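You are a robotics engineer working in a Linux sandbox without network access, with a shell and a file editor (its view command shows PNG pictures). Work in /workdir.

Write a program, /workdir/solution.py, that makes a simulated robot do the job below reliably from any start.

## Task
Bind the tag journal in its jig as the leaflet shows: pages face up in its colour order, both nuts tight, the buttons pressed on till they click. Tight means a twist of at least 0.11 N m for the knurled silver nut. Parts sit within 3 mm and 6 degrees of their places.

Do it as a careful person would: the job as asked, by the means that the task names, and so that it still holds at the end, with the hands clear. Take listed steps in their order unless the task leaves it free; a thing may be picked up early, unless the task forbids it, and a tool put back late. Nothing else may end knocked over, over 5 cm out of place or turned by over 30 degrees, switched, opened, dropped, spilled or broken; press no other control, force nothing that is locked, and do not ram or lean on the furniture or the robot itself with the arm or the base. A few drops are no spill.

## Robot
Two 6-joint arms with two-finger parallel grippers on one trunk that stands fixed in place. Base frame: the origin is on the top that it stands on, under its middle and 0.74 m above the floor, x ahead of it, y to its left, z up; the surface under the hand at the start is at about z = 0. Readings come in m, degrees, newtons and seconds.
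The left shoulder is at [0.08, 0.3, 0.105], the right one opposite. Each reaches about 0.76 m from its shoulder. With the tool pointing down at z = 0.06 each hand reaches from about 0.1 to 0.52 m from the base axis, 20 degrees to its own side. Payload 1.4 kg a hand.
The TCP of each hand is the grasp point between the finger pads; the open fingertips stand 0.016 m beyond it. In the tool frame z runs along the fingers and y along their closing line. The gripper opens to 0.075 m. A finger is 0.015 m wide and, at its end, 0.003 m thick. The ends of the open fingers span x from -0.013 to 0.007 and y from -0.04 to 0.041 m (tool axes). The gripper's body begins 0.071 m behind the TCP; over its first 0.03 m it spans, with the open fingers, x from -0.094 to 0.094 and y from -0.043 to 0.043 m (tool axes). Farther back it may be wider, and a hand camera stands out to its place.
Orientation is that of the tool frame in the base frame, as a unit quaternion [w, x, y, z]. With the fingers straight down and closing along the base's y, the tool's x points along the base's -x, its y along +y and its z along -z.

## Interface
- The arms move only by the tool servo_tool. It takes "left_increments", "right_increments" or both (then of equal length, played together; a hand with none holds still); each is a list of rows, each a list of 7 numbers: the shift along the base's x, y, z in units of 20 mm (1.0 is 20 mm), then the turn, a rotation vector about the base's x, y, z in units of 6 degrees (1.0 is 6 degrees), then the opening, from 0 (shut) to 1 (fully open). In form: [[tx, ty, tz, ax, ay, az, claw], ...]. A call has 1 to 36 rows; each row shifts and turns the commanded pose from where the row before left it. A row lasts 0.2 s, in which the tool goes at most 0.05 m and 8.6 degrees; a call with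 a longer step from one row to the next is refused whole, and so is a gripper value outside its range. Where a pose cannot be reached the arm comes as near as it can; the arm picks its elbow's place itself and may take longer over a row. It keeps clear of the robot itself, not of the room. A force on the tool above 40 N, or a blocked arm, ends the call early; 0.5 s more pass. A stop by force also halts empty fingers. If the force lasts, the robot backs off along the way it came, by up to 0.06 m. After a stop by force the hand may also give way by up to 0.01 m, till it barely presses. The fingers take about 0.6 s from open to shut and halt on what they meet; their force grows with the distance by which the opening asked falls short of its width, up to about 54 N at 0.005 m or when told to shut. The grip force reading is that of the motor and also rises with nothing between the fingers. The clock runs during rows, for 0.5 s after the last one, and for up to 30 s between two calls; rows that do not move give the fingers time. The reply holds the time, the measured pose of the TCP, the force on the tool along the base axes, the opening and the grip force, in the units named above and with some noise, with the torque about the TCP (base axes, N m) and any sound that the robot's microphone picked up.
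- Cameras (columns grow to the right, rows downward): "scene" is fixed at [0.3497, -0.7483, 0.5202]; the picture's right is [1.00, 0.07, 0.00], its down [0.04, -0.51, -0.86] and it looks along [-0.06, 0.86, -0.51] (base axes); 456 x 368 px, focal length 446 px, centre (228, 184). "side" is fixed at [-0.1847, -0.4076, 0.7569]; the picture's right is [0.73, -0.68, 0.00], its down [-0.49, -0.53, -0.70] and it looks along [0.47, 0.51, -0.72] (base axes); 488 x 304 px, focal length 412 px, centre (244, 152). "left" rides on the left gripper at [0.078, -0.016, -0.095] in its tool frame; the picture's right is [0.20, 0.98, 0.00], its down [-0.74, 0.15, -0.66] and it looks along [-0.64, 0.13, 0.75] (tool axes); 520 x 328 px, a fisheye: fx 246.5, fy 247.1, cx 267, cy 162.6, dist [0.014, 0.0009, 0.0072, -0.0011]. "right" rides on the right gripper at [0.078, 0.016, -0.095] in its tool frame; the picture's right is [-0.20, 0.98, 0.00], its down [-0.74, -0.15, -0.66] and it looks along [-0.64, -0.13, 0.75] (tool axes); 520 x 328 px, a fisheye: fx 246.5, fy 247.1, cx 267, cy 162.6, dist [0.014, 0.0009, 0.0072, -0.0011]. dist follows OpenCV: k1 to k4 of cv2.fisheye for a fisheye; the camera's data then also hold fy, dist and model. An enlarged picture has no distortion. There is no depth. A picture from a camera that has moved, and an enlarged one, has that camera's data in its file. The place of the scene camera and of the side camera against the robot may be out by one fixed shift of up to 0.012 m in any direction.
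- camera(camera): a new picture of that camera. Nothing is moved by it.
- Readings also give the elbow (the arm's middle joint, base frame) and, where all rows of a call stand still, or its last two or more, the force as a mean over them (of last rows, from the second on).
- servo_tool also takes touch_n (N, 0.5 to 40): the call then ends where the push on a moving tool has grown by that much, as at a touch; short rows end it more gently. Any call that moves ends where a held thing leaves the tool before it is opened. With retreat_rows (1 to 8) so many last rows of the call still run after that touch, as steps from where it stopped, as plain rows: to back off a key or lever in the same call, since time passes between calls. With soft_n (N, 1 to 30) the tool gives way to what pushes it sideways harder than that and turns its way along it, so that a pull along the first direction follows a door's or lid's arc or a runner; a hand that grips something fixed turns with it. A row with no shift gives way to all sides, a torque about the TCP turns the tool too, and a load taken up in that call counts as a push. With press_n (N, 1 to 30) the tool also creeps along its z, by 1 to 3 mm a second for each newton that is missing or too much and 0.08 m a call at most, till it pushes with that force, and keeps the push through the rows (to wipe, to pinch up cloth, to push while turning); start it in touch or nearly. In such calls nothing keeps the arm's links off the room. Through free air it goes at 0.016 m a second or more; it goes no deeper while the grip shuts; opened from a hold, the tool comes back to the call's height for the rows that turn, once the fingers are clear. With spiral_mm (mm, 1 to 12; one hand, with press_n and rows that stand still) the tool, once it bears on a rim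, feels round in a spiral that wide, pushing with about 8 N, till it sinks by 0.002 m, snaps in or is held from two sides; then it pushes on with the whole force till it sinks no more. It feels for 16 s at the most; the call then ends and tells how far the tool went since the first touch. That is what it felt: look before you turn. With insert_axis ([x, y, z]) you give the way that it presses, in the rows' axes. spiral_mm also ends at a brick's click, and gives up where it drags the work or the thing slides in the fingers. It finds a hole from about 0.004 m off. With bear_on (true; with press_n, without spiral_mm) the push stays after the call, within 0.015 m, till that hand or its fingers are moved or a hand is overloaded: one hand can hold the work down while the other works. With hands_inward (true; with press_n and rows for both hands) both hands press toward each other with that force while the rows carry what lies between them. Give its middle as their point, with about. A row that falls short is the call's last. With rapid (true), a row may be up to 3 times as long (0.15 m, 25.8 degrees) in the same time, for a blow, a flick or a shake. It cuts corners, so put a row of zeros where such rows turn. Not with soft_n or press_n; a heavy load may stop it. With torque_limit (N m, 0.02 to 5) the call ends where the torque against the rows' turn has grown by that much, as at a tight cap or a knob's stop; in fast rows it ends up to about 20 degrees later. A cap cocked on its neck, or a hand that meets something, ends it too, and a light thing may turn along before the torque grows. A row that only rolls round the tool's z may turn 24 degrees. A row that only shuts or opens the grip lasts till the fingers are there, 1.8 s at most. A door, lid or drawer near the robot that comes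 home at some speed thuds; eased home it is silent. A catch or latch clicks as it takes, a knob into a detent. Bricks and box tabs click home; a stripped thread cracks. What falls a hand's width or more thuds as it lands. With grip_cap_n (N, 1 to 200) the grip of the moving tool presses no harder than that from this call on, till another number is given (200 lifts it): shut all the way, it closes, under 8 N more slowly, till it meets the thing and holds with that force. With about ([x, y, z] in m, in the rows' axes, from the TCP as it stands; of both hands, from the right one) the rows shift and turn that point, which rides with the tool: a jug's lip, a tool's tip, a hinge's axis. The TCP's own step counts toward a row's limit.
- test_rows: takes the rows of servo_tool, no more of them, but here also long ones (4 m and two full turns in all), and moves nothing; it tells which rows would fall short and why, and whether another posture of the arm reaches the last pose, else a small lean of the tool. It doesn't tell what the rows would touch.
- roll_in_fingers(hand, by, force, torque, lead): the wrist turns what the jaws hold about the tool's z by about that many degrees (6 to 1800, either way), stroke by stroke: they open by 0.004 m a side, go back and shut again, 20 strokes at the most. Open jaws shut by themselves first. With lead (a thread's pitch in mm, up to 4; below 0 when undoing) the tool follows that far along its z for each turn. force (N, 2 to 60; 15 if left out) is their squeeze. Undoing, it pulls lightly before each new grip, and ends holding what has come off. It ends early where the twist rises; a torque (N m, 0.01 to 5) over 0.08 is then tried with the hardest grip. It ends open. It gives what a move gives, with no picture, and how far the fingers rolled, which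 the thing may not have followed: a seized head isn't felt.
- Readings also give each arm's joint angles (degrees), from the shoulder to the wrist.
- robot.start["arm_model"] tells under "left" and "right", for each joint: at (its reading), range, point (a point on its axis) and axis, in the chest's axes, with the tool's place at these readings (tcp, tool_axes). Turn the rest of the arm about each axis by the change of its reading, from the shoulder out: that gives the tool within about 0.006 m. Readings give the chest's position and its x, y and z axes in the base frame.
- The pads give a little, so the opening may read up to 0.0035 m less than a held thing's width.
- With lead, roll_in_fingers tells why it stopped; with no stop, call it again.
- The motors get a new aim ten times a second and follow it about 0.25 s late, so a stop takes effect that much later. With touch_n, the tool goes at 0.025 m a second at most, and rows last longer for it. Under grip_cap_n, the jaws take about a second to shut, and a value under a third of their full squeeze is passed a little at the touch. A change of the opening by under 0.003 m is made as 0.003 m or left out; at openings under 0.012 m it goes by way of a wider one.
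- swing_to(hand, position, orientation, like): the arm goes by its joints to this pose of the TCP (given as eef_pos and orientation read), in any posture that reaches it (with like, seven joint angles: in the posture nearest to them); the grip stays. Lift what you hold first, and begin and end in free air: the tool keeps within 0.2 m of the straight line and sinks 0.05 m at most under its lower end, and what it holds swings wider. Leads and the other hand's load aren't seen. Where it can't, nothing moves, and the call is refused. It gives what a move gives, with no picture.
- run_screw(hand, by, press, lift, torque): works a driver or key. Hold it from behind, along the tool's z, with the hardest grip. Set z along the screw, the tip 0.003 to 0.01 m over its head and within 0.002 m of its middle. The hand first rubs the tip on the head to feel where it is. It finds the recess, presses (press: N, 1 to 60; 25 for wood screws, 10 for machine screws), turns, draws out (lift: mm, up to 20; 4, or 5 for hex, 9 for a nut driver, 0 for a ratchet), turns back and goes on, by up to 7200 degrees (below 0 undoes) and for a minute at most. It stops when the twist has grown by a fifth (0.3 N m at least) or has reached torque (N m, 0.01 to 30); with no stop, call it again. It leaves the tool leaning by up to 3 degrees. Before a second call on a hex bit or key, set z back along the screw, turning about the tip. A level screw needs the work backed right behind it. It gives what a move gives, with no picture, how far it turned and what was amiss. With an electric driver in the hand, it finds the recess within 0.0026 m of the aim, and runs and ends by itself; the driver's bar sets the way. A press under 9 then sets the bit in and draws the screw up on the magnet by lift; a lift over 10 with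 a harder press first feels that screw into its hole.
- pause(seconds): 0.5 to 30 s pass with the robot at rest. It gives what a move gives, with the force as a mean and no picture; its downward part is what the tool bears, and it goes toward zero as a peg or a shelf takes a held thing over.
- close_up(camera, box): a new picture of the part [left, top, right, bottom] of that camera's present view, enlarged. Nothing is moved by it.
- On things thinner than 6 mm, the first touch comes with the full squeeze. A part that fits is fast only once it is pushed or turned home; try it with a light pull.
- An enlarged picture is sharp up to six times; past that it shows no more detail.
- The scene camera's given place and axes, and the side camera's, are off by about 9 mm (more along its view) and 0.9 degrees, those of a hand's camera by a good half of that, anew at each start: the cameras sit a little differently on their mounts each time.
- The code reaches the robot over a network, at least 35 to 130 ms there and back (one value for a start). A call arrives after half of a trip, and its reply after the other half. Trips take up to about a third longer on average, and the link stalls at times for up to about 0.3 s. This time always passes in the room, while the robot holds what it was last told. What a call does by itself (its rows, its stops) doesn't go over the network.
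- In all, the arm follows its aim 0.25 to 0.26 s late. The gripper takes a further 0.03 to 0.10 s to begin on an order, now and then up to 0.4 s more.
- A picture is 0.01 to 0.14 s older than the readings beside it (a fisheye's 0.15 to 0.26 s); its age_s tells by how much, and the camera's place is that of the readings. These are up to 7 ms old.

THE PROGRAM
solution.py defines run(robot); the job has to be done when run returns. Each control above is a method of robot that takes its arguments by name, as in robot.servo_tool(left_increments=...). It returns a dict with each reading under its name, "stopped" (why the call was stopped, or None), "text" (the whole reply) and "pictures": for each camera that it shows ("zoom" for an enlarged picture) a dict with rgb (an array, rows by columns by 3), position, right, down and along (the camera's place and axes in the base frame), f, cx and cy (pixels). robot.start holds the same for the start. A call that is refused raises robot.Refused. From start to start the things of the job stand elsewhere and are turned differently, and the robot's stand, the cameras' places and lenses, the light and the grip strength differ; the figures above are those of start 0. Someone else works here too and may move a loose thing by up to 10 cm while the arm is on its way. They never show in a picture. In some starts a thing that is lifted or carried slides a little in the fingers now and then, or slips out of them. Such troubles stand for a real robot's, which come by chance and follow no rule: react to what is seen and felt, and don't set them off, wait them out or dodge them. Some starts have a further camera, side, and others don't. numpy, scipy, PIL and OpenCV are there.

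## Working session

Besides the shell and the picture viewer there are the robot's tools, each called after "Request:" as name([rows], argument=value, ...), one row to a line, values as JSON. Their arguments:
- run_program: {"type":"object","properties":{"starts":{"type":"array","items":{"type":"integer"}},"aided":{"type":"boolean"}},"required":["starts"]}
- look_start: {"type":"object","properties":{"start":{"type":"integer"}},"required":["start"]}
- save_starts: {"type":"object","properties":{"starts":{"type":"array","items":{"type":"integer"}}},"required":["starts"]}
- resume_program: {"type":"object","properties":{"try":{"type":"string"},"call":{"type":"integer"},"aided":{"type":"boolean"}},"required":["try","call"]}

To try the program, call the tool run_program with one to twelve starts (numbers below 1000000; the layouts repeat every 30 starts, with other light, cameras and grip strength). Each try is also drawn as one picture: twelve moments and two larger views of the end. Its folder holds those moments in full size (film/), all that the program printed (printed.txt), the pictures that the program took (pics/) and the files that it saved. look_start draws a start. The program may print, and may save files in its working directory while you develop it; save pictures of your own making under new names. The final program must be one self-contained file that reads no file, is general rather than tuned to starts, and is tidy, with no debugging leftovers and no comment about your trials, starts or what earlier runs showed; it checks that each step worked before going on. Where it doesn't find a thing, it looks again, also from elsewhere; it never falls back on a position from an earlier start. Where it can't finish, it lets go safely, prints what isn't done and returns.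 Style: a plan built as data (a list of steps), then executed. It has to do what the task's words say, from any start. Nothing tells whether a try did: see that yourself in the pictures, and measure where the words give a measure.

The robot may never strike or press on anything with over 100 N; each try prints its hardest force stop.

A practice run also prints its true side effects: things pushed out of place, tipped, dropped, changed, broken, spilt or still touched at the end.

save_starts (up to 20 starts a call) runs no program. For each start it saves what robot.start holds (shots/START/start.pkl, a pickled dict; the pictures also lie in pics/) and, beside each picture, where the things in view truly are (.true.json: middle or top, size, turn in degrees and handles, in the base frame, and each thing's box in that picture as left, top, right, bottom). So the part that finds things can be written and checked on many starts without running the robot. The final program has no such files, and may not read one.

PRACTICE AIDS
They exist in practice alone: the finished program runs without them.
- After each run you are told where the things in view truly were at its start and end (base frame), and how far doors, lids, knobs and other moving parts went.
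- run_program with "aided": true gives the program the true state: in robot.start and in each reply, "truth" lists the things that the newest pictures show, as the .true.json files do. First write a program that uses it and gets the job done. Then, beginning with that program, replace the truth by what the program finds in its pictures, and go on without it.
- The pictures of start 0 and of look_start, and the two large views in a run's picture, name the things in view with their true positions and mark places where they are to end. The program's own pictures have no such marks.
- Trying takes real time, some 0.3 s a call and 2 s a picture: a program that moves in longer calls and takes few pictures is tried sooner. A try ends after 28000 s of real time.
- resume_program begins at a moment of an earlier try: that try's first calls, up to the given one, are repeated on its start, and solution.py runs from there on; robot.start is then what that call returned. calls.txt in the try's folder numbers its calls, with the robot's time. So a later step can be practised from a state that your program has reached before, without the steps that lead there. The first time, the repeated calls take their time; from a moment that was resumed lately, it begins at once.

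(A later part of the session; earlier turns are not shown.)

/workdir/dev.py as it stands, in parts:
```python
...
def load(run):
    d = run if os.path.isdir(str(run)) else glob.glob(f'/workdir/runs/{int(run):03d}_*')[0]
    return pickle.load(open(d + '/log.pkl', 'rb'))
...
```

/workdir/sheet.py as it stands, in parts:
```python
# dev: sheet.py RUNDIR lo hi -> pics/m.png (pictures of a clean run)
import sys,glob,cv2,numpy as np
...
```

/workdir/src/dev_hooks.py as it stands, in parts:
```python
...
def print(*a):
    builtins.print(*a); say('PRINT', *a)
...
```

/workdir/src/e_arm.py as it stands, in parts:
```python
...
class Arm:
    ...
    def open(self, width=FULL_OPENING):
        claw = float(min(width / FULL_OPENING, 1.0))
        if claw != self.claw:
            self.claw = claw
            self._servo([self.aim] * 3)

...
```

```bash
cd /workdir && python - <<'E'
import re,glob,pickle,numpy as np
# parts whose true place changed while nothing held them
for d in sorted(glob.glob('runs/03[58]_start*')):
    t=open(d+'/trace.txt').read().split('\n'); ev=[]
    for i,l in enumerate(t):
        if ' WAY ' in l:
            seg=[]
            for m in t[i+1:i+40]:
                if ' WAY ' in m or 'STEP' in m or re.search(r'servo . 5 (25|200) ',m): break
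                seg.append(m)
            bad=[m for m in seg if re.search(r'   obs . .* (False|None)',m)]
            if bad: ev.append(l.split('cost')[0].split('] [')[0].strip()[:60]+' -> '+(re.search(r'T\[.*',bad[0]) or [''])[0])
    print(d[5:],*ev,sep='\n    ') if ev else None
E
```

```text
035_start210
    [515]  WAY nut [113.6   3.3  10.4 -> T[13,61,-4] y82 t0
038_start224
    [640]  WAY nut [ 266.1 -243.3   15.4 -> T[98,19,1] y-107 t0
038_start228
    [829]  WAY cream button [ 439.7 -296.3   14.2 -> 
038_start231
    [545]  WAY nut [132.9 -83.4  12.9 -> T[46,-27,2] y140 t0
```

```bash
cd /workdir && awk 'length>120 {print FILENAME": "FNR": "length}' src/[a-h]_*.py; cat src/[a-h]_*.py > solution.py; python -c "import solution; print(len(solution.PLAN))"; cp solution.py old/clean_039.py; grep -n -i "run [0-9]\|start [0-9]\|debug\|trial\|layout\|TODO\|open(" solution.py | grep -v "arm.open\|def open" | head; cat > ends.py <<'E'
# dev: ends.py RUN -> pics/m.png: the look-over pictures (cover view, largest of the last zooms) of each try
import sys,glob,cv2,numpy as np,json
tiles=[]
for d in sorted(glob.glob(f'runs/{sys.argv[1]}_start*'),key=lambda d:int(d.split('start')[1])):
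    z=sorted(glob.glob(d+'/pics/*_zoom.png'),key=lambda f:int(f.split('/')[-1].split('_')[0]))[-9:]
    last=int(z[-1].split('/')[-1].split('_')[0]); z=[f for f in z if int(f.split('/')[-1].split('_')[0])>last-16]
    a=cv2.imread(min(z,key=lambda f:json.load(open(f[:-4]+'.json'))['f'])); s=390/max(a.shape[:2]); a=cv2.resize(a,None,fx=s,fy=s,interpolation=cv2.INTER_AREA)
    t=np.zeros((390,390,3),np.uint8); t[:a.shape[0],:a.shape[1]]=a
    cv2.putText(t,d.split('start')[1],(4,18),0,.6,(0,255,255),2); tiles.append(t)
while len(tiles)%4: tiles.append(0*tiles[0])
cv2.imwrite('pics/m.png',np.vstack([np.hstack(tiles[i:i+4]) for i in range(0,len(tiles),4)]))
E
```

```text
24
```

Request:
run_program(starts=[233,234,235,236,237,238,239,240,242,243,245,246], aided=false)

```text
start 233: the program ran to its end; ended at 1711 s after 896 calls; force stops 0; side effects: none; picture: runs/039_start233/film.png
truly, at the start (base frame, m): black tag page middle [0.243, 0.195, 0.02], turned -90.0 degrees; brown spacer strip middle [0.233, 0.08, 0.019], turned -90.0 degrees; pink tag page middle [0.338, -0.295, 0.02], turned -90.0 degrees; brown spacer strip middle [0.233, 0.024, 0.019], turned -90.0 degrees; cream tag page middle [0.433, 0.045, 0.02], turned -90.0 degrees; brown spacer strip middle [0.233, -0.032, 0.019], turned -90.0 degrees; teal tag page middle [0.338, 0.195, 0.02], turned -90.0 degrees; brown spacer strip middle [0.233, -0.088, 0.019], turned -90.0 degrees; yellow tag page middle [0.338, 0.045, 0.02], turned -90.0 degrees; brown spacer strip middle [0.233, -0.144, 0.019], turned -90.0 degrees; purple tag page middle [0.433, 0.195, 0.02], turned -90.0 degrees; brown spacer strip middle [0.233, -0.2, 0.019], turned -90.0 degrees; red front cover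 middle [0.433, -0.295, 0.022], turned -90.0 degrees; brass binding bar middle [0.233, -0.28, 0.019], turned -90.0 degrees; knurled silver nut middle [0.171, -0.12, 0.006], turned -35.0 degrees; knurled silver nut middle [0.167, -0.301, 0.006], turned 146.0 degrees
truly, at the end (base frame, m): black tag page middle [0.347, -0.12, 0.016], turned -91.0 degrees; brown spacer strip middle [0.348, -0.067, 0.017], turned -91.0 degrees; pink tag page middle [0.348, -0.12, 0.021], turned -90.0 degrees; brown spacer strip middle [0.348, -0.067, 0.022], turned -90.0 degrees; cream tag page middle [0.348, -0.12, 0.027], turned -90.0 degrees; brown spacer strip middle [0.348, -0.067, 0.027], turned -91.0 degrees; teal tag page middle [0.347, -0.12, 0.032], turned -91.0 degrees; brown spacer strip middle [0.348, -0.067, 0.033], turned -91.0 degrees; yellow tag page middle [0.347, -0.12, 0.037], turned -91.0 degrees; brown spacer strip middle [0.349, -0.067, 0.038], turned -91.0 degrees; purple tag page middle [0.349, -0.12, 0.043], turned -90.0 degrees; brown spacer strip middle [0.348, -0.067, 0.043], turned -90.0 degrees; red front cover middle [0.348, -0.119, 0.05], turned -91.0 degrees; brass binding bar middle [0.348, -0.066, 0.05], turned -91.0 degrees; knurled silver nut middle [0.331, -0.066, 0.057], turned 123.0 degrees; knurled silver nut middle [0.367, -0.066, 0.057], turned -127.0 degrees
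thread the purple page on the posts: the purple page slipped out of the fingers
The journal is bound.

start 234: the program ran to its end; ended at 1678 s after 876 calls; force stops 0; side effects: none; picture: runs/039_start234/film.png
truly, at the start (base frame, m): black tag page middle [0.243, 0.295, 0.02], turned -90.0 degrees; brown spacer strip middle [0.233, 0.18, 0.019], turned -90.0 degrees; pink tag page middle [0.338, -0.195, 0.02], turned -90.0 degrees; brown spacer strip middle [0.233, 0.124, 0.019], turned -90.0 degrees; cream tag page middle [0.433, 0.145, 0.02], turned -90.0 degrees; brown spacer strip middle [0.233, 0.068, 0.019], turned -90.0 degrees; teal tag page middle [0.338, 0.295, 0.02], turned -90.0 degrees; brown spacer strip middle [0.233, 0.012, 0.019], turned -90.0 degrees; yellow tag page middle [0.338, 0.145, 0.02], turned -90.0 degrees; brown spacer strip middle [0.233, -0.044, 0.019], turned -90.0 degrees; purple tag page middle [0.433, 0.295, 0.02], turned -90.0 degrees; brown spacer strip middle [0.233, -0.1, 0.019], turned -90.0 degrees; red front cover middle [0.433, -0.195, 0.022], turned -90.0 degrees; brass binding bar middle [0.233, -0.18, 0.019], turned -90.0 degrees; knurled silver nut middle [0.288, -0.377, 0.015], turned -43.0 degrees; knurled silver nut middle [0.169, -0.196, 0.006], turned 171.0 degrees
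truly, at the end (base frame, m): black tag page middle [0.348, -0.021, 0.016], turned -91.0 degrees; brown spacer strip middle [0.349, 0.033, 0.017], turned -91.0 degrees; pink tag page middle [0.348, -0.02, 0.021], turned -91.0 degrees; brown spacer strip middle [0.349, 0.033, 0.022], turned -90.0 degrees; cream tag page middle [0.348, -0.02, 0.027], turned -91.0 degrees; brown spacer strip middle [0.349, 0.033, 0.027], turned -90.0 degrees; teal tag page middle [0.348, -0.02, 0.032], turned -91.0 degrees; brown spacer strip middle [0.348, 0.032, 0.033], turned -91.0 degrees; yellow tag page middle [0.349, -0.021, 0.037], turned -90.0 degrees; brown spacer strip middle [0.349, 0.032, 0.038], turned -90.0 degrees; purple tag page middle [0.349, -0.021, 0.043], turned -90.0 degrees; brown spacer strip middle [0.349, 0.033, 0.043], turned -90.0 degrees; red front cover middle [0.348, -0.02, 0.05], turned -90.0 degrees; brass binding bar middle [0.348, 0.034, 0.05], turned -91.0 degrees; knurled silver nut middle [0.367, 0.033, 0.057], turned 167.0 degrees; knurled silver nut middle [0.331, 0.033, 0.057], turned 171.0 degrees
The journal is bound.

start 235: the program ran to its end; ended at 1652 s after 921 calls; force stops 0; side effects: none; picture: runs/039_start235/film.png
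truly, at the start (base frame, m): black tag page middle [0.243, 0.395, 0.02], turned -90.0 degrees; brown spacer strip middle [0.233, 0.28, 0.019], turned -90.0 degrees; pink tag page middle [0.338, -0.095, 0.02], turned -90.0 degrees; brown spacer strip middle [0.233, 0.224, 0.019], turned -90.0 degrees; cream tag page middle [0.433, 0.245, 0.02], turned -90.0 degrees; brown spacer strip middle [0.233, 0.168, 0.019], turned -90.0 degrees; teal tag page middle [0.338, 0.395, 0.02], turned -90.0 degrees; brown spacer strip middle [0.233, 0.112, 0.019], turned -90.0 degrees; yellow tag page middle [0.338, 0.245, 0.02], turned -90.0 degrees; brown spacer strip middle [0.233, 0.056, 0.019], turned -90.0 degrees; purple tag page middle [0.433, 0.395, 0.02], turned -90.0 degrees; brown spacer strip middle [0.233, 0.0, 0.019], turned -90.0 degrees; red front cover middle [0.433, -0.095, 0.022], turned -90.0 degrees; brass binding bar middle [0.233, -0.08, 0.019], turned -90.0 degrees; knurled silver nut middle [0.1, 0.088, 0.006], turned 76.0 degrees; knurled silver nut middle [0.234, -0.037, 0.015], turned -137.0 degrees
truly, at the end (base frame, m): black tag page middle [0.348, 0.08, 0.016], turned -91.0 degrees; pink tag page middle [0.348, 0.079, 0.021], turned -91.0 degrees; brown spacer strip middle [0.348, 0.133, 0.022], turned -91.0 degrees; cream tag page middle [0.348, 0.079, 0.027], turned -91.0 degrees; teal tag page middle [0.348, 0.079, 0.032], turned -91.0 degrees; brown spacer strip middle [0.349, 0.132, 0.033], turned -91.0 degrees; yellow tag page middle [0.348, 0.08, 0.037], turned -91.0 degrees; brown spacer strip middle [0.348, 0.132, 0.038], turned -90.0 degrees; purple tag page middle [0.348, 0.079, 0.043], turned -90.0 degrees; brown spacer strip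 middle [0.349, 0.133, 0.043], turned -90.0 degrees; red front cover middle [0.348, 0.08, 0.05], turned -90.0 degrees; brass binding bar middle [0.348, 0.134, 0.05], turned -91.0 degrees; knurled silver nut middle [0.331, 0.133, 0.057], turned 77.0 degrees; knurled silver nut middle [0.367, 0.133, 0.057], turned -81.0 degrees; large cream button middle [0.348, 0.042, 0.057], turned -137.0 degrees; small teal button middle [0.348, 0.078, 0.054], turned 164.0 degrees
press on the teal button: the teal button did not click
The journal is bound.

start 236: the program ran to its end; ended at 1555 s after 840 calls; force stops 0; side effects: none; picture: runs/039_start236/film.png
truly, at the start (base frame, m): black tag page middle [0.243, 0.345, 0.02], turned -90.0 degrees; brown spacer strip middle [0.233, 0.23, 0.019], turned -90.0 degrees; pink tag page middle [0.338, -0.145, 0.02], turned -90.0 degrees; brown spacer strip middle [0.233, 0.174, 0.019], turned -90.0 degrees; cream tag page middle [0.433, 0.195, 0.02], turned -90.0 degrees; brown spacer strip middle [0.233, 0.118, 0.019], turned -90.0 degrees; teal tag page middle [0.338, 0.345, 0.02], turned -90.0 degrees; brown spacer strip middle [0.233, 0.062, 0.019], turned -90.0 degrees; yellow tag page middle [0.338, 0.195, 0.02], turned -90.0 degrees; brown spacer strip middle [0.233, 0.006, 0.019], turned -90.0 degrees; purple tag page middle [0.433, 0.345, 0.02], turned -90.0 degrees; brown spacer strip middle [0.233, -0.05, 0.019], turned -90.0 degrees; red front cover middle [0.433, -0.145, 0.022], turned -90.0 degrees; brass binding bar middle [0.233, -0.13, 0.019], turned -90.0 degrees; knurled silver nut middle [0.118, -0.038, 0.006], turned 144.0 degrees; large cream button middle [0.306, -0.259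, 0.014], turned 50.0 degrees
truly, at the end (base frame, m): black tag page middle [0.349, 0.031, 0.016], turned -90.0 degrees; brown spacer strip middle [0.349, 0.083, 0.017], turned -91.0 degrees; pink tag page middle [0.349, 0.03, 0.021], turned -90.0 degrees; brown spacer strip middle [0.349, 0.084, 0.022], turned -90.0 degrees; cream tag page middle [0.349, 0.029, 0.027], turned -90.0 degrees; brown spacer strip middle [0.349, 0.084, 0.027], turned -90.0 degrees; teal tag page middle [0.349, 0.03, 0.032], turned -90.0 degrees; brown spacer strip middle [0.35, 0.083, 0.033], turned -90.0 degrees; yellow tag page middle [0.349, 0.029, 0.037], turned -90.0 degrees; brown spacer strip middle [0.349, 0.083, 0.038], turned -90.0 degrees; purple tag page middle [0.349, 0.029, 0.043], turned -90.0 degrees; brown spacer strip middle [0.349, 0.083, 0.043], turned -91.0 degrees; red front cover middle [0.348, 0.031, 0.05], turned -91.0 degrees; brass binding bar middle [0.348, 0.084, 0.05], turned -91.0 degrees; knurled silver nut middle [0.367, 0.083, 0.057], turned -65.0 degrees; knurled silver nut middle [0.331, 0.084, 0.057], turned 139.0 degrees
The journal is bound.

start 237: the program ran to its end; ended at 1651 s after 852 calls; force stops 0; side effects: none; picture: runs/039_start237/film.png
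truly, at the start (base frame, m): black tag page middle [0.243, 0.195, 0.02], turned -90.0 degrees; brown spacer strip middle [0.233, 0.08, 0.019], turned -90.0 degrees; pink tag page middle [0.338, -0.295, 0.02], turned -90.0 degrees; brown spacer strip middle [0.233, 0.024, 0.019], turned -90.0 degrees; cream tag page middle [0.433, 0.045, 0.02], turned -90.0 degrees; brown spacer strip middle [0.233, -0.032, 0.019], turned -90.0 degrees; teal tag page middle [0.338, 0.195, 0.02], turned -90.0 degrees; brown spacer strip middle [0.233, -0.088, 0.019], turned -90.0 degrees; yellow tag page middle [0.338, 0.045, 0.02], turned -90.0 degrees; brown spacer strip middle [0.233, -0.144, 0.019], turned -90.0 degrees; purple tag page middle [0.433, 0.195, 0.02], turned -90.0 degrees; brown spacer strip middle [0.233, -0.2, 0.019], turned -90.0 degrees; red front cover middle [0.433, -0.295, 0.022], turned -90.0 degrees; brass binding bar middle [0.233, -0.28, 0.019], turned -90.0 degrees; knurled silver nut middle [0.163, -0.219, 0.006], turned -66.0 degrees; knurled silver nut middle [0.189, -0.337, 0.015], turned -112.0 degrees
truly, at the end (base frame, m): black tag page middle [0.348, -0.121, 0.016], turned -90.0 degrees; brown spacer strip middle [0.349, -0.067, 0.017], turned -91.0 degrees; pink tag page middle [0.348, -0.12, 0.021], turned -91.0 degrees; brown spacer strip middle [0.348, -0.067, 0.022], turned -90.0 degrees; cream tag page middle [0.349, -0.121, 0.027], turned -90.0 degrees; brown spacer strip middle [0.349, -0.067, 0.027], turned -90.0 degrees; teal tag page middle [0.347, -0.121, 0.032], turned -92.0 degrees; brown spacer strip middle [0.348, -0.068, 0.033], turned -90.0 degrees; yellow tag page middle [0.348, -0.121, 0.037], turned -90.0 degrees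; brown spacer strip middle [0.349, -0.068, 0.038], turned -90.0 degrees; purple tag page middle [0.349, -0.121, 0.043], turned -90.0 degrees; brown spacer strip middle [0.349, -0.068, 0.043], turned -90.0 degrees; red front cover middle [0.348, -0.12, 0.05], turned -90.0 degrees; brass binding bar middle [0.348, -0.066, 0.05], turned -91.0 degrees; knurled silver nut middle [0.331, -0.067, 0.057], turned -57.0 degrees; knurled silver nut middle [0.367, -0.067, 0.057], turned 73.0 degrees
The journal is bound.

start 238: the program ran to its end; ended at 1623 s after 869 calls; force stops 0; side effects: none; picture: runs/039_start238/film.png
truly, at the start (base frame, m): black tag page middle [0.243, 0.095, 0.02], turned -90.0 degrees; brown spacer strip middle [0.233, -0.02, 0.019], turned -90.0 degrees; pink tag page middle [0.338, -0.395, 0.02], turned -90.0 degrees; brown spacer strip middle [0.233, -0.076, 0.019], turned -90.0 degrees; cream tag page middle [0.433, -0.055, 0.02], turned -90.0 degrees; brown spacer strip middle [0.233, -0.132, 0.019], turned -90.0 degrees; teal tag page middle [0.338, 0.095, 0.02], turned -90.0 degrees; brown spacer strip middle [0.233, -0.188, 0.019], turned -90.0 degrees; yellow tag page middle [0.338, -0.055, 0.02], turned -90.0 degrees; brown spacer strip middle [0.233, -0.244, 0.019], turned -90.0 degrees; purple tag page middle [0.433, 0.095, 0.02], turned -90.0 degrees; brown spacer strip middle [0.233, -0.3, 0.019], turned -90.0 degrees; red front cover middle [0.433, -0.395, 0.022], turned -90.0 degrees; brass binding bar middle [0.233, -0.38, 0.019], turned -90.0 degrees; knurled silver nut middle [0.282, -0.544, 0.015], turned 95.0 degrees; knurled silver nut middle [0.287, -0.302, 0.015], turned -14.0 degrees
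truly, at the end (base frame, m): black tag page middle [0.348, -0.22, 0.016], turned -91.0 degrees; brown spacer strip middle [0.349, -0.166, 0.017], turned -90.0 degrees; pink tag page middle [0.348, -0.221, 0.021], turned -91.0 degrees; brown spacer strip middle [0.349, -0.167, 0.022], turned -91.0 degrees; cream tag page middle [0.348, -0.22, 0.027], turned -91.0 degrees; brown spacer strip middle [0.349, -0.167, 0.027], turned -91.0 degrees; teal tag page middle [0.348, -0.221, 0.032], turned -91.0 degrees; brown spacer strip middle [0.349, -0.168, 0.033], turned -91.0 degrees; yellow tag page middle [0.348, -0.22, 0.037], turned -92.0 degrees; brown spacer strip middle [0.349, -0.168, 0.038], turned -90.0 degrees; purple tag page middle [0.348, -0.221, 0.043], turned -91.0 degrees; brown spacer strip middle [0.349, -0.167, 0.043], turned -91.0 degrees; red front cover middle [0.348, -0.22, 0.05], turned -91.0 degrees; brass binding bar middle [0.348, -0.166, 0.05], turned 89.0 degrees; knurled silver nut middle [0.367, -0.167, 0.057], turned 174.0 degrees; knurled silver nut middle [0.331, -0.166, 0.057], turned -160.0 degrees
The journal is bound.

start 239: the program ran to its end; ended at 1607 s after 858 calls; force stops 0; side effects: none; picture: runs/039_start239/film.png
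truly, at the start (base frame, m): black tag page middle [0.243, 0.295, 0.02], turned -90.0 degrees; brown spacer strip middle [0.233, 0.18, 0.019], turned -90.0 degrees; pink tag page middle [0.338, -0.195, 0.02], turned -90.0 degrees; brown spacer strip middle [0.233, 0.124, 0.019], turned -90.0 degrees; cream tag page middle [0.433, 0.145, 0.02], turned -90.0 degrees; brown spacer strip middle [0.233, 0.068, 0.019], turned -90.0 degrees; teal tag page middle [0.338, 0.295, 0.02], turned -90.0 degrees; brown spacer strip middle [0.233, 0.012, 0.019], turned -90.0 degrees; yellow tag page middle [0.338, 0.145, 0.02], turned -90.0 degrees; brown spacer strip middle [0.233, -0.044, 0.019], turned -90.0 degrees; purple tag page middle [0.433, 0.295, 0.02], turned -90.0 degrees; brown spacer strip middle [0.233, -0.1, 0.019], turned -90.0 degrees; red front cover middle [0.433, -0.195, 0.022], turned -90.0 degrees; brass binding bar middle [0.233, -0.18, 0.019], turned -90.0 degrees; knurled silver nut middle [0.272, -0.143, 0.015], turned 46.0 degrees; large cream button middle [0.475, -0.371, 0.014], turned -164.0 degrees
truly, at the end (base frame, m): black tag page middle [0.349, -0.02, 0.016], turned -90.0 degrees; brown spacer strip middle [0.349, 0.034, 0.017], turned -89.0 degrees; pink tag page middle [0.349, -0.02, 0.021], turned -90.0 degrees; brown spacer strip middle [0.349, 0.034, 0.022], turned -89.0 degrees; cream tag page middle [0.349, -0.02, 0.027], turned -89.0 degrees; brown spacer strip middle [0.348, 0.034, 0.027], turned -89.0 degrees; teal tag page middle [0.349, -0.02, 0.032], turned -90.0 degrees; brown spacer strip middle [0.349, 0.033, 0.033], turned -90.0 degrees; yellow tag page middle [0.349, -0.02, 0.037], turned -90.0 degrees; brown spacer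 strip middle [0.349, 0.033, 0.038], turned -89.0 degrees; purple tag page middle [0.349, -0.021, 0.043], turned -90.0 degrees; brown spacer strip middle [0.349, 0.033, 0.043], turned -90.0 degrees; red front cover middle [0.348, -0.02, 0.05], turned -91.0 degrees; brass binding bar middle [0.348, 0.034, 0.05], turned -90.0 degrees; knurled silver nut middle [0.367, 0.034, 0.057], turned -108.0 degrees; knurled silver nut middle [0.331, 0.034, 0.057], turned 12.0 degrees
The journal is bound.

start 240: the program ran to its end; ended at 1686 s after 908 calls; force stops 0; side effects: none; picture: runs/039_start240/film.png
truly, at the start (base frame, m): black tag page middle [0.243, 0.295, 0.02], turned -90.0 degrees; brown spacer strip middle [0.233, 0.18, 0.019], turned -90.0 degrees; pink tag page middle [0.338, -0.195, 0.02], turned -90.0 degrees; brown spacer strip middle [0.233, 0.124, 0.019], turned -90.0 degrees; cream tag page middle [0.433, 0.145, 0.02], turned -90.0 degrees; brown spacer strip middle [0.233, 0.068, 0.019], turned -90.0 degrees; teal tag page middle [0.338, 0.295, 0.02], turned -90.0 degrees; brown spacer strip middle [0.233, 0.012, 0.019], turned -90.0 degrees; yellow tag page middle [0.338, 0.145, 0.02], turned -90.0 degrees; brown spacer strip middle [0.233, -0.044, 0.019], turned -90.0 degrees; purple tag page middle [0.433, 0.295, 0.02], turned -90.0 degrees; brown spacer strip middle [0.233, -0.1, 0.019], turned -90.0 degrees; red front cover middle [0.433, -0.195, 0.022], turned -90.0 degrees; brass binding bar middle [0.233, -0.18, 0.019], turned -90.0 degrees; knurled silver nut middle [0.11, 0.001, 0.006], turned 85.0 degrees; knurled silver nut middle [0.065, -0.1, 0.006], turned 15.0 degrees
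truly, at the end (base frame, m): black tag page middle [0.349, -0.02, 0.016], turned -91.0 degrees; pink tag page middle [0.348, -0.02, 0.021], turned -91.0 degrees; brown spacer strip middle [0.348, 0.033, 0.022], turned -91.0 degrees; cream tag page middle [0.349, -0.02, 0.027], turned -90.0 degrees; brown spacer strip middle [0.349, 0.033, 0.027], turned -90.0 degrees; teal tag page middle [0.349, -0.021, 0.032], turned -91.0 degrees; brown spacer strip middle [0.349, 0.033, 0.033], turned -91.0 degrees; yellow tag page middle [0.348, -0.02, 0.037], turned -91.0 degrees; brown spacer strip middle [0.349, 0.032, 0.038], turned -90.0 degrees; purple tag page middle [0.348, -0.021, 0.043], turned -91.0 degrees; brown spacer strip middle [0.349, 0.033, 0.043], turned -91.0 degrees; red front cover middle [0.349, -0.02, 0.05], turned -90.0 degrees; brass binding bar middle [0.348, 0.034, 0.05], turned -91.0 degrees; knurled silver nut middle [0.331, 0.034, 0.057], turned 175.0 degrees; knurled silver nut middle [0.367, 0.033, 0.057], turned -97.0 degrees; large cream button middle [0.349, -0.058, 0.055], turned 0.0 degrees
The journal is bound.

start 242: the program ran to its end; ended at 1677 s after 887 calls; force stops 0; side effects: none; picture: runs/039_start242/film.png
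truly, at the start (base frame, m): black tag page middle [0.243, 0.245, 0.02], turned -90.0 degrees; brown spacer strip middle [0.233, 0.13, 0.019], turned -90.0 degrees; pink tag page middle [0.338, -0.245, 0.02], turned -90.0 degrees; brown spacer strip middle [0.233, 0.074, 0.019], turned -90.0 degrees; cream tag page middle [0.433, 0.095, 0.02], turned -90.0 degrees; brown spacer strip middle [0.233, 0.018, 0.019], turned -90.0 degrees; teal tag page middle [0.338, 0.245, 0.02], turned -90.0 degrees; brown spacer strip middle [0.233, -0.038, 0.019], turned -90.0 degrees; yellow tag page middle [0.338, 0.095, 0.02], turned -90.0 degrees; brown spacer strip middle [0.233, -0.094, 0.019], turned -90.0 degrees; purple tag page middle [0.433, 0.245, 0.02], turned -90.0 degrees; brown spacer strip middle [0.233, -0.15, 0.019], turned -90.0 degrees; red front cover middle [0.433, -0.245, 0.022], turned -90.0 degrees; brass binding bar middle [0.233, -0.23, 0.019], turned -90.0 degrees; knurled silver nut middle [0.164, -0.076, 0.006], turned -64.0 degrees; knurled silver nut middle [0.132, -0.256, 0.006], turned -108.0 degrees
truly, at the end (base frame, m): black tag page middle [0.348, -0.071, 0.016], turned -90.0 degrees; brown spacer strip middle [0.348, -0.017, 0.017], turned -91.0 degrees; pink tag page middle [0.347, -0.071, 0.021], turned -91.0 degrees; brown spacer strip middle [0.348, -0.017, 0.022], turned -91.0 degrees; cream tag page middle [0.349, -0.071, 0.027], turned -90.0 degrees; brown spacer strip middle [0.348, -0.017, 0.027], turned -91.0 degrees; teal tag page middle [0.347, -0.071, 0.032], turned -91.0 degrees; brown spacer strip middle [0.348, -0.018, 0.033], turned -90.0 degrees; yellow tag page middle [0.347, -0.071, 0.037], turned -90.0 degrees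; brown spacer strip middle [0.348, -0.018, 0.038], turned -90.0 degrees; purple tag page middle [0.348, -0.071, 0.043], turned -90.0 degrees; brown spacer strip middle [0.348, -0.017, 0.043], turned -90.0 degrees; red front cover middle [0.347, -0.07, 0.05], turned -90.0 degrees; brass binding bar middle [0.347, -0.016, 0.05], turned -90.0 degrees; knurled silver nut middle [0.33, -0.017, 0.057], turned 40.0 degrees; knurled silver nut middle [0.366, -0.017, 0.057], turned -108.0 degrees
The journal is bound.

start 243: the program ran to its end; ended at 1622 s after 869 calls; force stops 0; side effects: none; picture: runs/039_start243/film.png
truly, at the start (base frame, m): black tag page middle [0.243, 0.195, 0.02], turned -90.0 degrees; brown spacer strip middle [0.233, 0.08, 0.019], turned -90.0 degrees; pink tag page middle [0.338, -0.295, 0.02], turned -90.0 degrees; brown spacer strip middle [0.233, 0.024, 0.019], turned -90.0 degrees; cream tag page middle [0.433, 0.045, 0.02], turned -90.0 degrees; brown spacer strip middle [0.233, -0.032, 0.019], turned -90.0 degrees; teal tag page middle [0.338, 0.195, 0.02], turned -90.0 degrees; brown spacer strip middle [0.233, -0.088, 0.019], turned -90.0 degrees; yellow tag page middle [0.338, 0.045, 0.02], turned -90.0 degrees; brown spacer strip middle [0.233, -0.144, 0.019], turned -90.0 degrees; purple tag page middle [0.433, 0.195, 0.02], turned -90.0 degrees; brown spacer strip middle [0.233, -0.2, 0.019], turned -90.0 degrees; red front cover middle [0.433, -0.295, 0.022], turned -90.0 degrees; brass binding bar middle [0.233, -0.28, 0.019], turned -90.0 degrees; knurled silver nut middle [0.165, -0.077, 0.006], turned 3.0 degrees; knurled silver nut middle [0.109, -0.183, 0.006], turned 52.0 degrees
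truly, at the end (base frame, m): black tag page middle [0.348, -0.121, 0.016], turned -91.0 degrees; brown spacer strip middle [0.348, -0.067, 0.017], turned -91.0 degrees; pink tag page middle [0.348, -0.121, 0.021], turned -91.0 degrees; brown spacer strip middle [0.348, -0.067, 0.022], turned -91.0 degrees; cream tag page middle [0.347, -0.121, 0.027], turned -91.0 degrees; brown spacer strip middle [0.349, -0.067, 0.027], turned -90.0 degrees; teal tag page middle [0.348, -0.12, 0.032], turned -91.0 degrees; brown spacer strip middle [0.348, -0.067, 0.033], turned -91.0 degrees; yellow tag page middle [0.348, -0.121, 0.037], turned -91.0 degrees; brown spacer strip middle [0.348, -0.067, 0.038], turned -91.0 degrees; purple tag page middle [0.348, -0.121, 0.043], turned -91.0 degrees; brown spacer strip middle [0.348, -0.067, 0.043], turned -91.0 degrees; red front cover middle [0.348, -0.12, 0.05], turned -91.0 degrees; brass binding bar middle [0.348, -0.066, 0.05], turned -91.0 degrees; knurled silver nut middle [0.33, -0.066, 0.057], turned 169.0 degrees; knurled silver nut middle [0.366, -0.067, 0.057], turned 175.0 degrees
thread the cream page on the posts: the cream page slipped out of the fingers
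The journal is bound.

start 245: the program ran to its end; ended at 1592 s after 859 calls; force stops 0; side effects: none; picture: runs/039_start245/film.png
truly, at the start (base frame, m): black tag page middle [0.243, 0.295, 0.02], turned -90.0 degrees; brown spacer strip middle [0.233, 0.18, 0.019], turned -90.0 degrees; pink tag page middle [0.338, -0.195, 0.02], turned -90.0 degrees; brown spacer strip middle [0.233, 0.124, 0.019], turned -90.0 degrees; cream tag page middle [0.433, 0.145, 0.02], turned -90.0 degrees; brown spacer strip middle [0.233, 0.068, 0.019], turned -90.0 degrees; teal tag page middle [0.338, 0.295, 0.02], turned -90.0 degrees; brown spacer strip middle [0.233, 0.012, 0.019], turned -90.0 degrees; yellow tag page middle [0.338, 0.145, 0.02], turned -90.0 degrees; brown spacer strip middle [0.233, -0.044, 0.019], turned -90.0 degrees; purple tag page middle [0.433, 0.295, 0.02], turned -90.0 degrees; brown spacer strip middle [0.233, -0.1, 0.019], turned -90.0 degrees; red front cover middle [0.433, -0.195, 0.022], turned -90.0 degrees; brass binding bar middle [0.233, -0.18, 0.019], turned -90.0 degrees; knurled silver nut middle [0.194, -0.262, 0.015], turned -115.0 degrees; knurled silver nut middle [0.267, -0.135, 0.015], turned 16.0 degrees
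truly, at the end (base frame, m): black tag page middle [0.349, -0.02, 0.016], turned -90.0 degrees; brown spacer strip middle [0.349, 0.033, 0.017], turned -90.0 degrees; pink tag page middle [0.348, -0.02, 0.021], turned -90.0 degrees; brown spacer strip middle [0.349, 0.034, 0.022], turned -90.0 degrees; cream tag page middle [0.35, -0.02, 0.027], turned -89.0 degrees; brown spacer strip middle [0.349, 0.034, 0.027], turned -89.0 degrees; teal tag page middle [0.349, -0.02, 0.032], turned -90.0 degrees; brown spacer strip middle [0.349, 0.033, 0.033], turned -90.0 degrees; yellow tag page middle [0.349, -0.02, 0.037], turned -90.0 degrees; brown spacer strip middle [0.349, 0.033, 0.038], turned -91.0 degrees; purple tag page middle [0.35, -0.02, 0.043], turned -90.0 degrees; brown spacer strip middle [0.349, 0.034, 0.043], turned -90.0 degrees; red front cover middle [0.348, -0.019, 0.05], turned -91.0 degrees; brass binding bar middle [0.348, 0.035, 0.05], turned -90.0 degrees; knurled silver nut middle [0.367, 0.034, 0.057], turned 162.0 degrees; knurled silver nut middle [0.331, 0.034, 0.057], turned -105.0 degrees
The journal is bound.

start 246: the program ran to its end; ended at 1723 s after 899 calls; force stops 0; side effects: none; picture: runs/039_start246/film.png
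truly, at the start (base frame, m): black tag page middle [0.243, 0.295, 0.02], turned -90.0 degrees; brown spacer strip middle [0.233, 0.18, 0.019], turned -90.0 degrees; pink tag page middle [0.338, -0.195, 0.02], turned -90.0 degrees; brown spacer strip middle [0.233, 0.124, 0.019], turned -90.0 degrees; cream tag page middle [0.433, 0.145, 0.02], turned -90.0 degrees; brown spacer strip middle [0.233, 0.068, 0.019], turned -90.0 degrees; teal tag page middle [0.338, 0.295, 0.02], turned -90.0 degrees; brown spacer strip middle [0.233, 0.012, 0.019], turned -90.0 degrees; yellow tag page middle [0.338, 0.145, 0.02], turned -90.0 degrees; brown spacer strip middle [0.233, -0.044, 0.019], turned -90.0 degrees; purple tag page middle [0.433, 0.295, 0.02], turned -90.0 degrees; brown spacer strip middle [0.233, -0.1, 0.019], turned -90.0 degrees; red front cover middle [0.433, -0.195, 0.022], turned -90.0 degrees; brass binding bar middle [0.233, -0.18, 0.019], turned -90.0 degrees; knurled silver nut middle [0.156, 0.065, 0.006], turned 22.0 degrees; knurled silver nut middle [0.286, -0.251, 0.015], turned -96.0 degrees
truly, at the end (base frame, m): black tag page middle [0.349, -0.02, 0.016], turned -90.0 degrees; brown spacer strip middle [0.349, 0.034, 0.017], turned -91.0 degrees; pink tag page middle [0.348, -0.02, 0.021], turned -90.0 degrees; brown spacer strip middle [0.348, 0.033, 0.022], turned -91.0 degrees; cream tag page middle [0.348, -0.02, 0.027], turned -91.0 degrees; brown spacer strip middle [0.348, 0.033, 0.027], turned -91.0 degrees; teal tag page middle [0.348, -0.02, 0.032], turned -91.0 degrees; brown spacer strip middle [0.349, 0.033, 0.033], turned -90.0 degrees; yellow tag page middle [0.349, -0.021, 0.037], turned -91.0 degrees; brown spacer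 strip middle [0.349, 0.033, 0.038], turned -91.0 degrees; purple tag page middle [0.348, -0.021, 0.043], turned -91.0 degrees; brown spacer strip middle [0.349, 0.033, 0.043], turned -91.0 degrees; red front cover middle [0.348, -0.019, 0.05], turned -90.0 degrees; brass binding bar middle [0.348, 0.034, 0.05], turned -91.0 degrees; knurled silver nut middle [0.331, 0.034, 0.057], turned 83.0 degrees; knurled silver nut middle [0.367, 0.033, 0.057], turned -24.0 degrees
The journal is bound.
```

```bash
cd /workdir; ls; wc -l solution.py src/*.py
```

```text
build.sh
colours.pkl
colours2.pkl
crop.py
dev.py
e1.py
e2.py
e3.py
e4.py
e5.py
e6.py
e7.py
ed.py
ends.py
fingers.pkl
lib.py
mock.py
off1.py
off10.py
off11.py
off12.py
off13.py
off2.py
off20.py
off21.py
off3.py
off30.py
off31.py
off32.py
off33.py
off34.py
off35.py
off36.py
off37.py
off38.py
off39.py
off4.py
off40.py
off41.py
off42.py
off43.py
off44.py
off45.py
off46.py
off47.py
off48.py
off49.py
off5.py
off50.py
off51.py
off52.py
off53.py
off54.py
off55.py
off56.py
off57.py
off58.py
off59.py
off6.py
off60.py
off61.py
off62.py
off63.py
off64.py
off65.py
off66.py
off67.py
off7.py
off8.py
off9.py
old
pagecols0.pkl
pagecols1.pkl
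pics
pose207.pkl
replay.py
replay2.py
rs.py
runs
sheet.py
shots
show.py
solution.py
src
start0
state.py
t.py
tools_truth.py
tr.py
unused.py
views.pkl
  2089 solution.py
   202 src/a_core.py
   261 src/b_shapes.py
   210 src/c_vision.py
   134 src/d_belief.py
    99 src/dev_hooks.py
    31 src/dev_rec.py
   225 src/e_arm.py
   454 src/f_bench.py
   230 src/g_reach.py
   373 src/h_job.py
    12 src/state.py
    17 src/test_small.py
    25 src/test_survey.py
  4362 total
```

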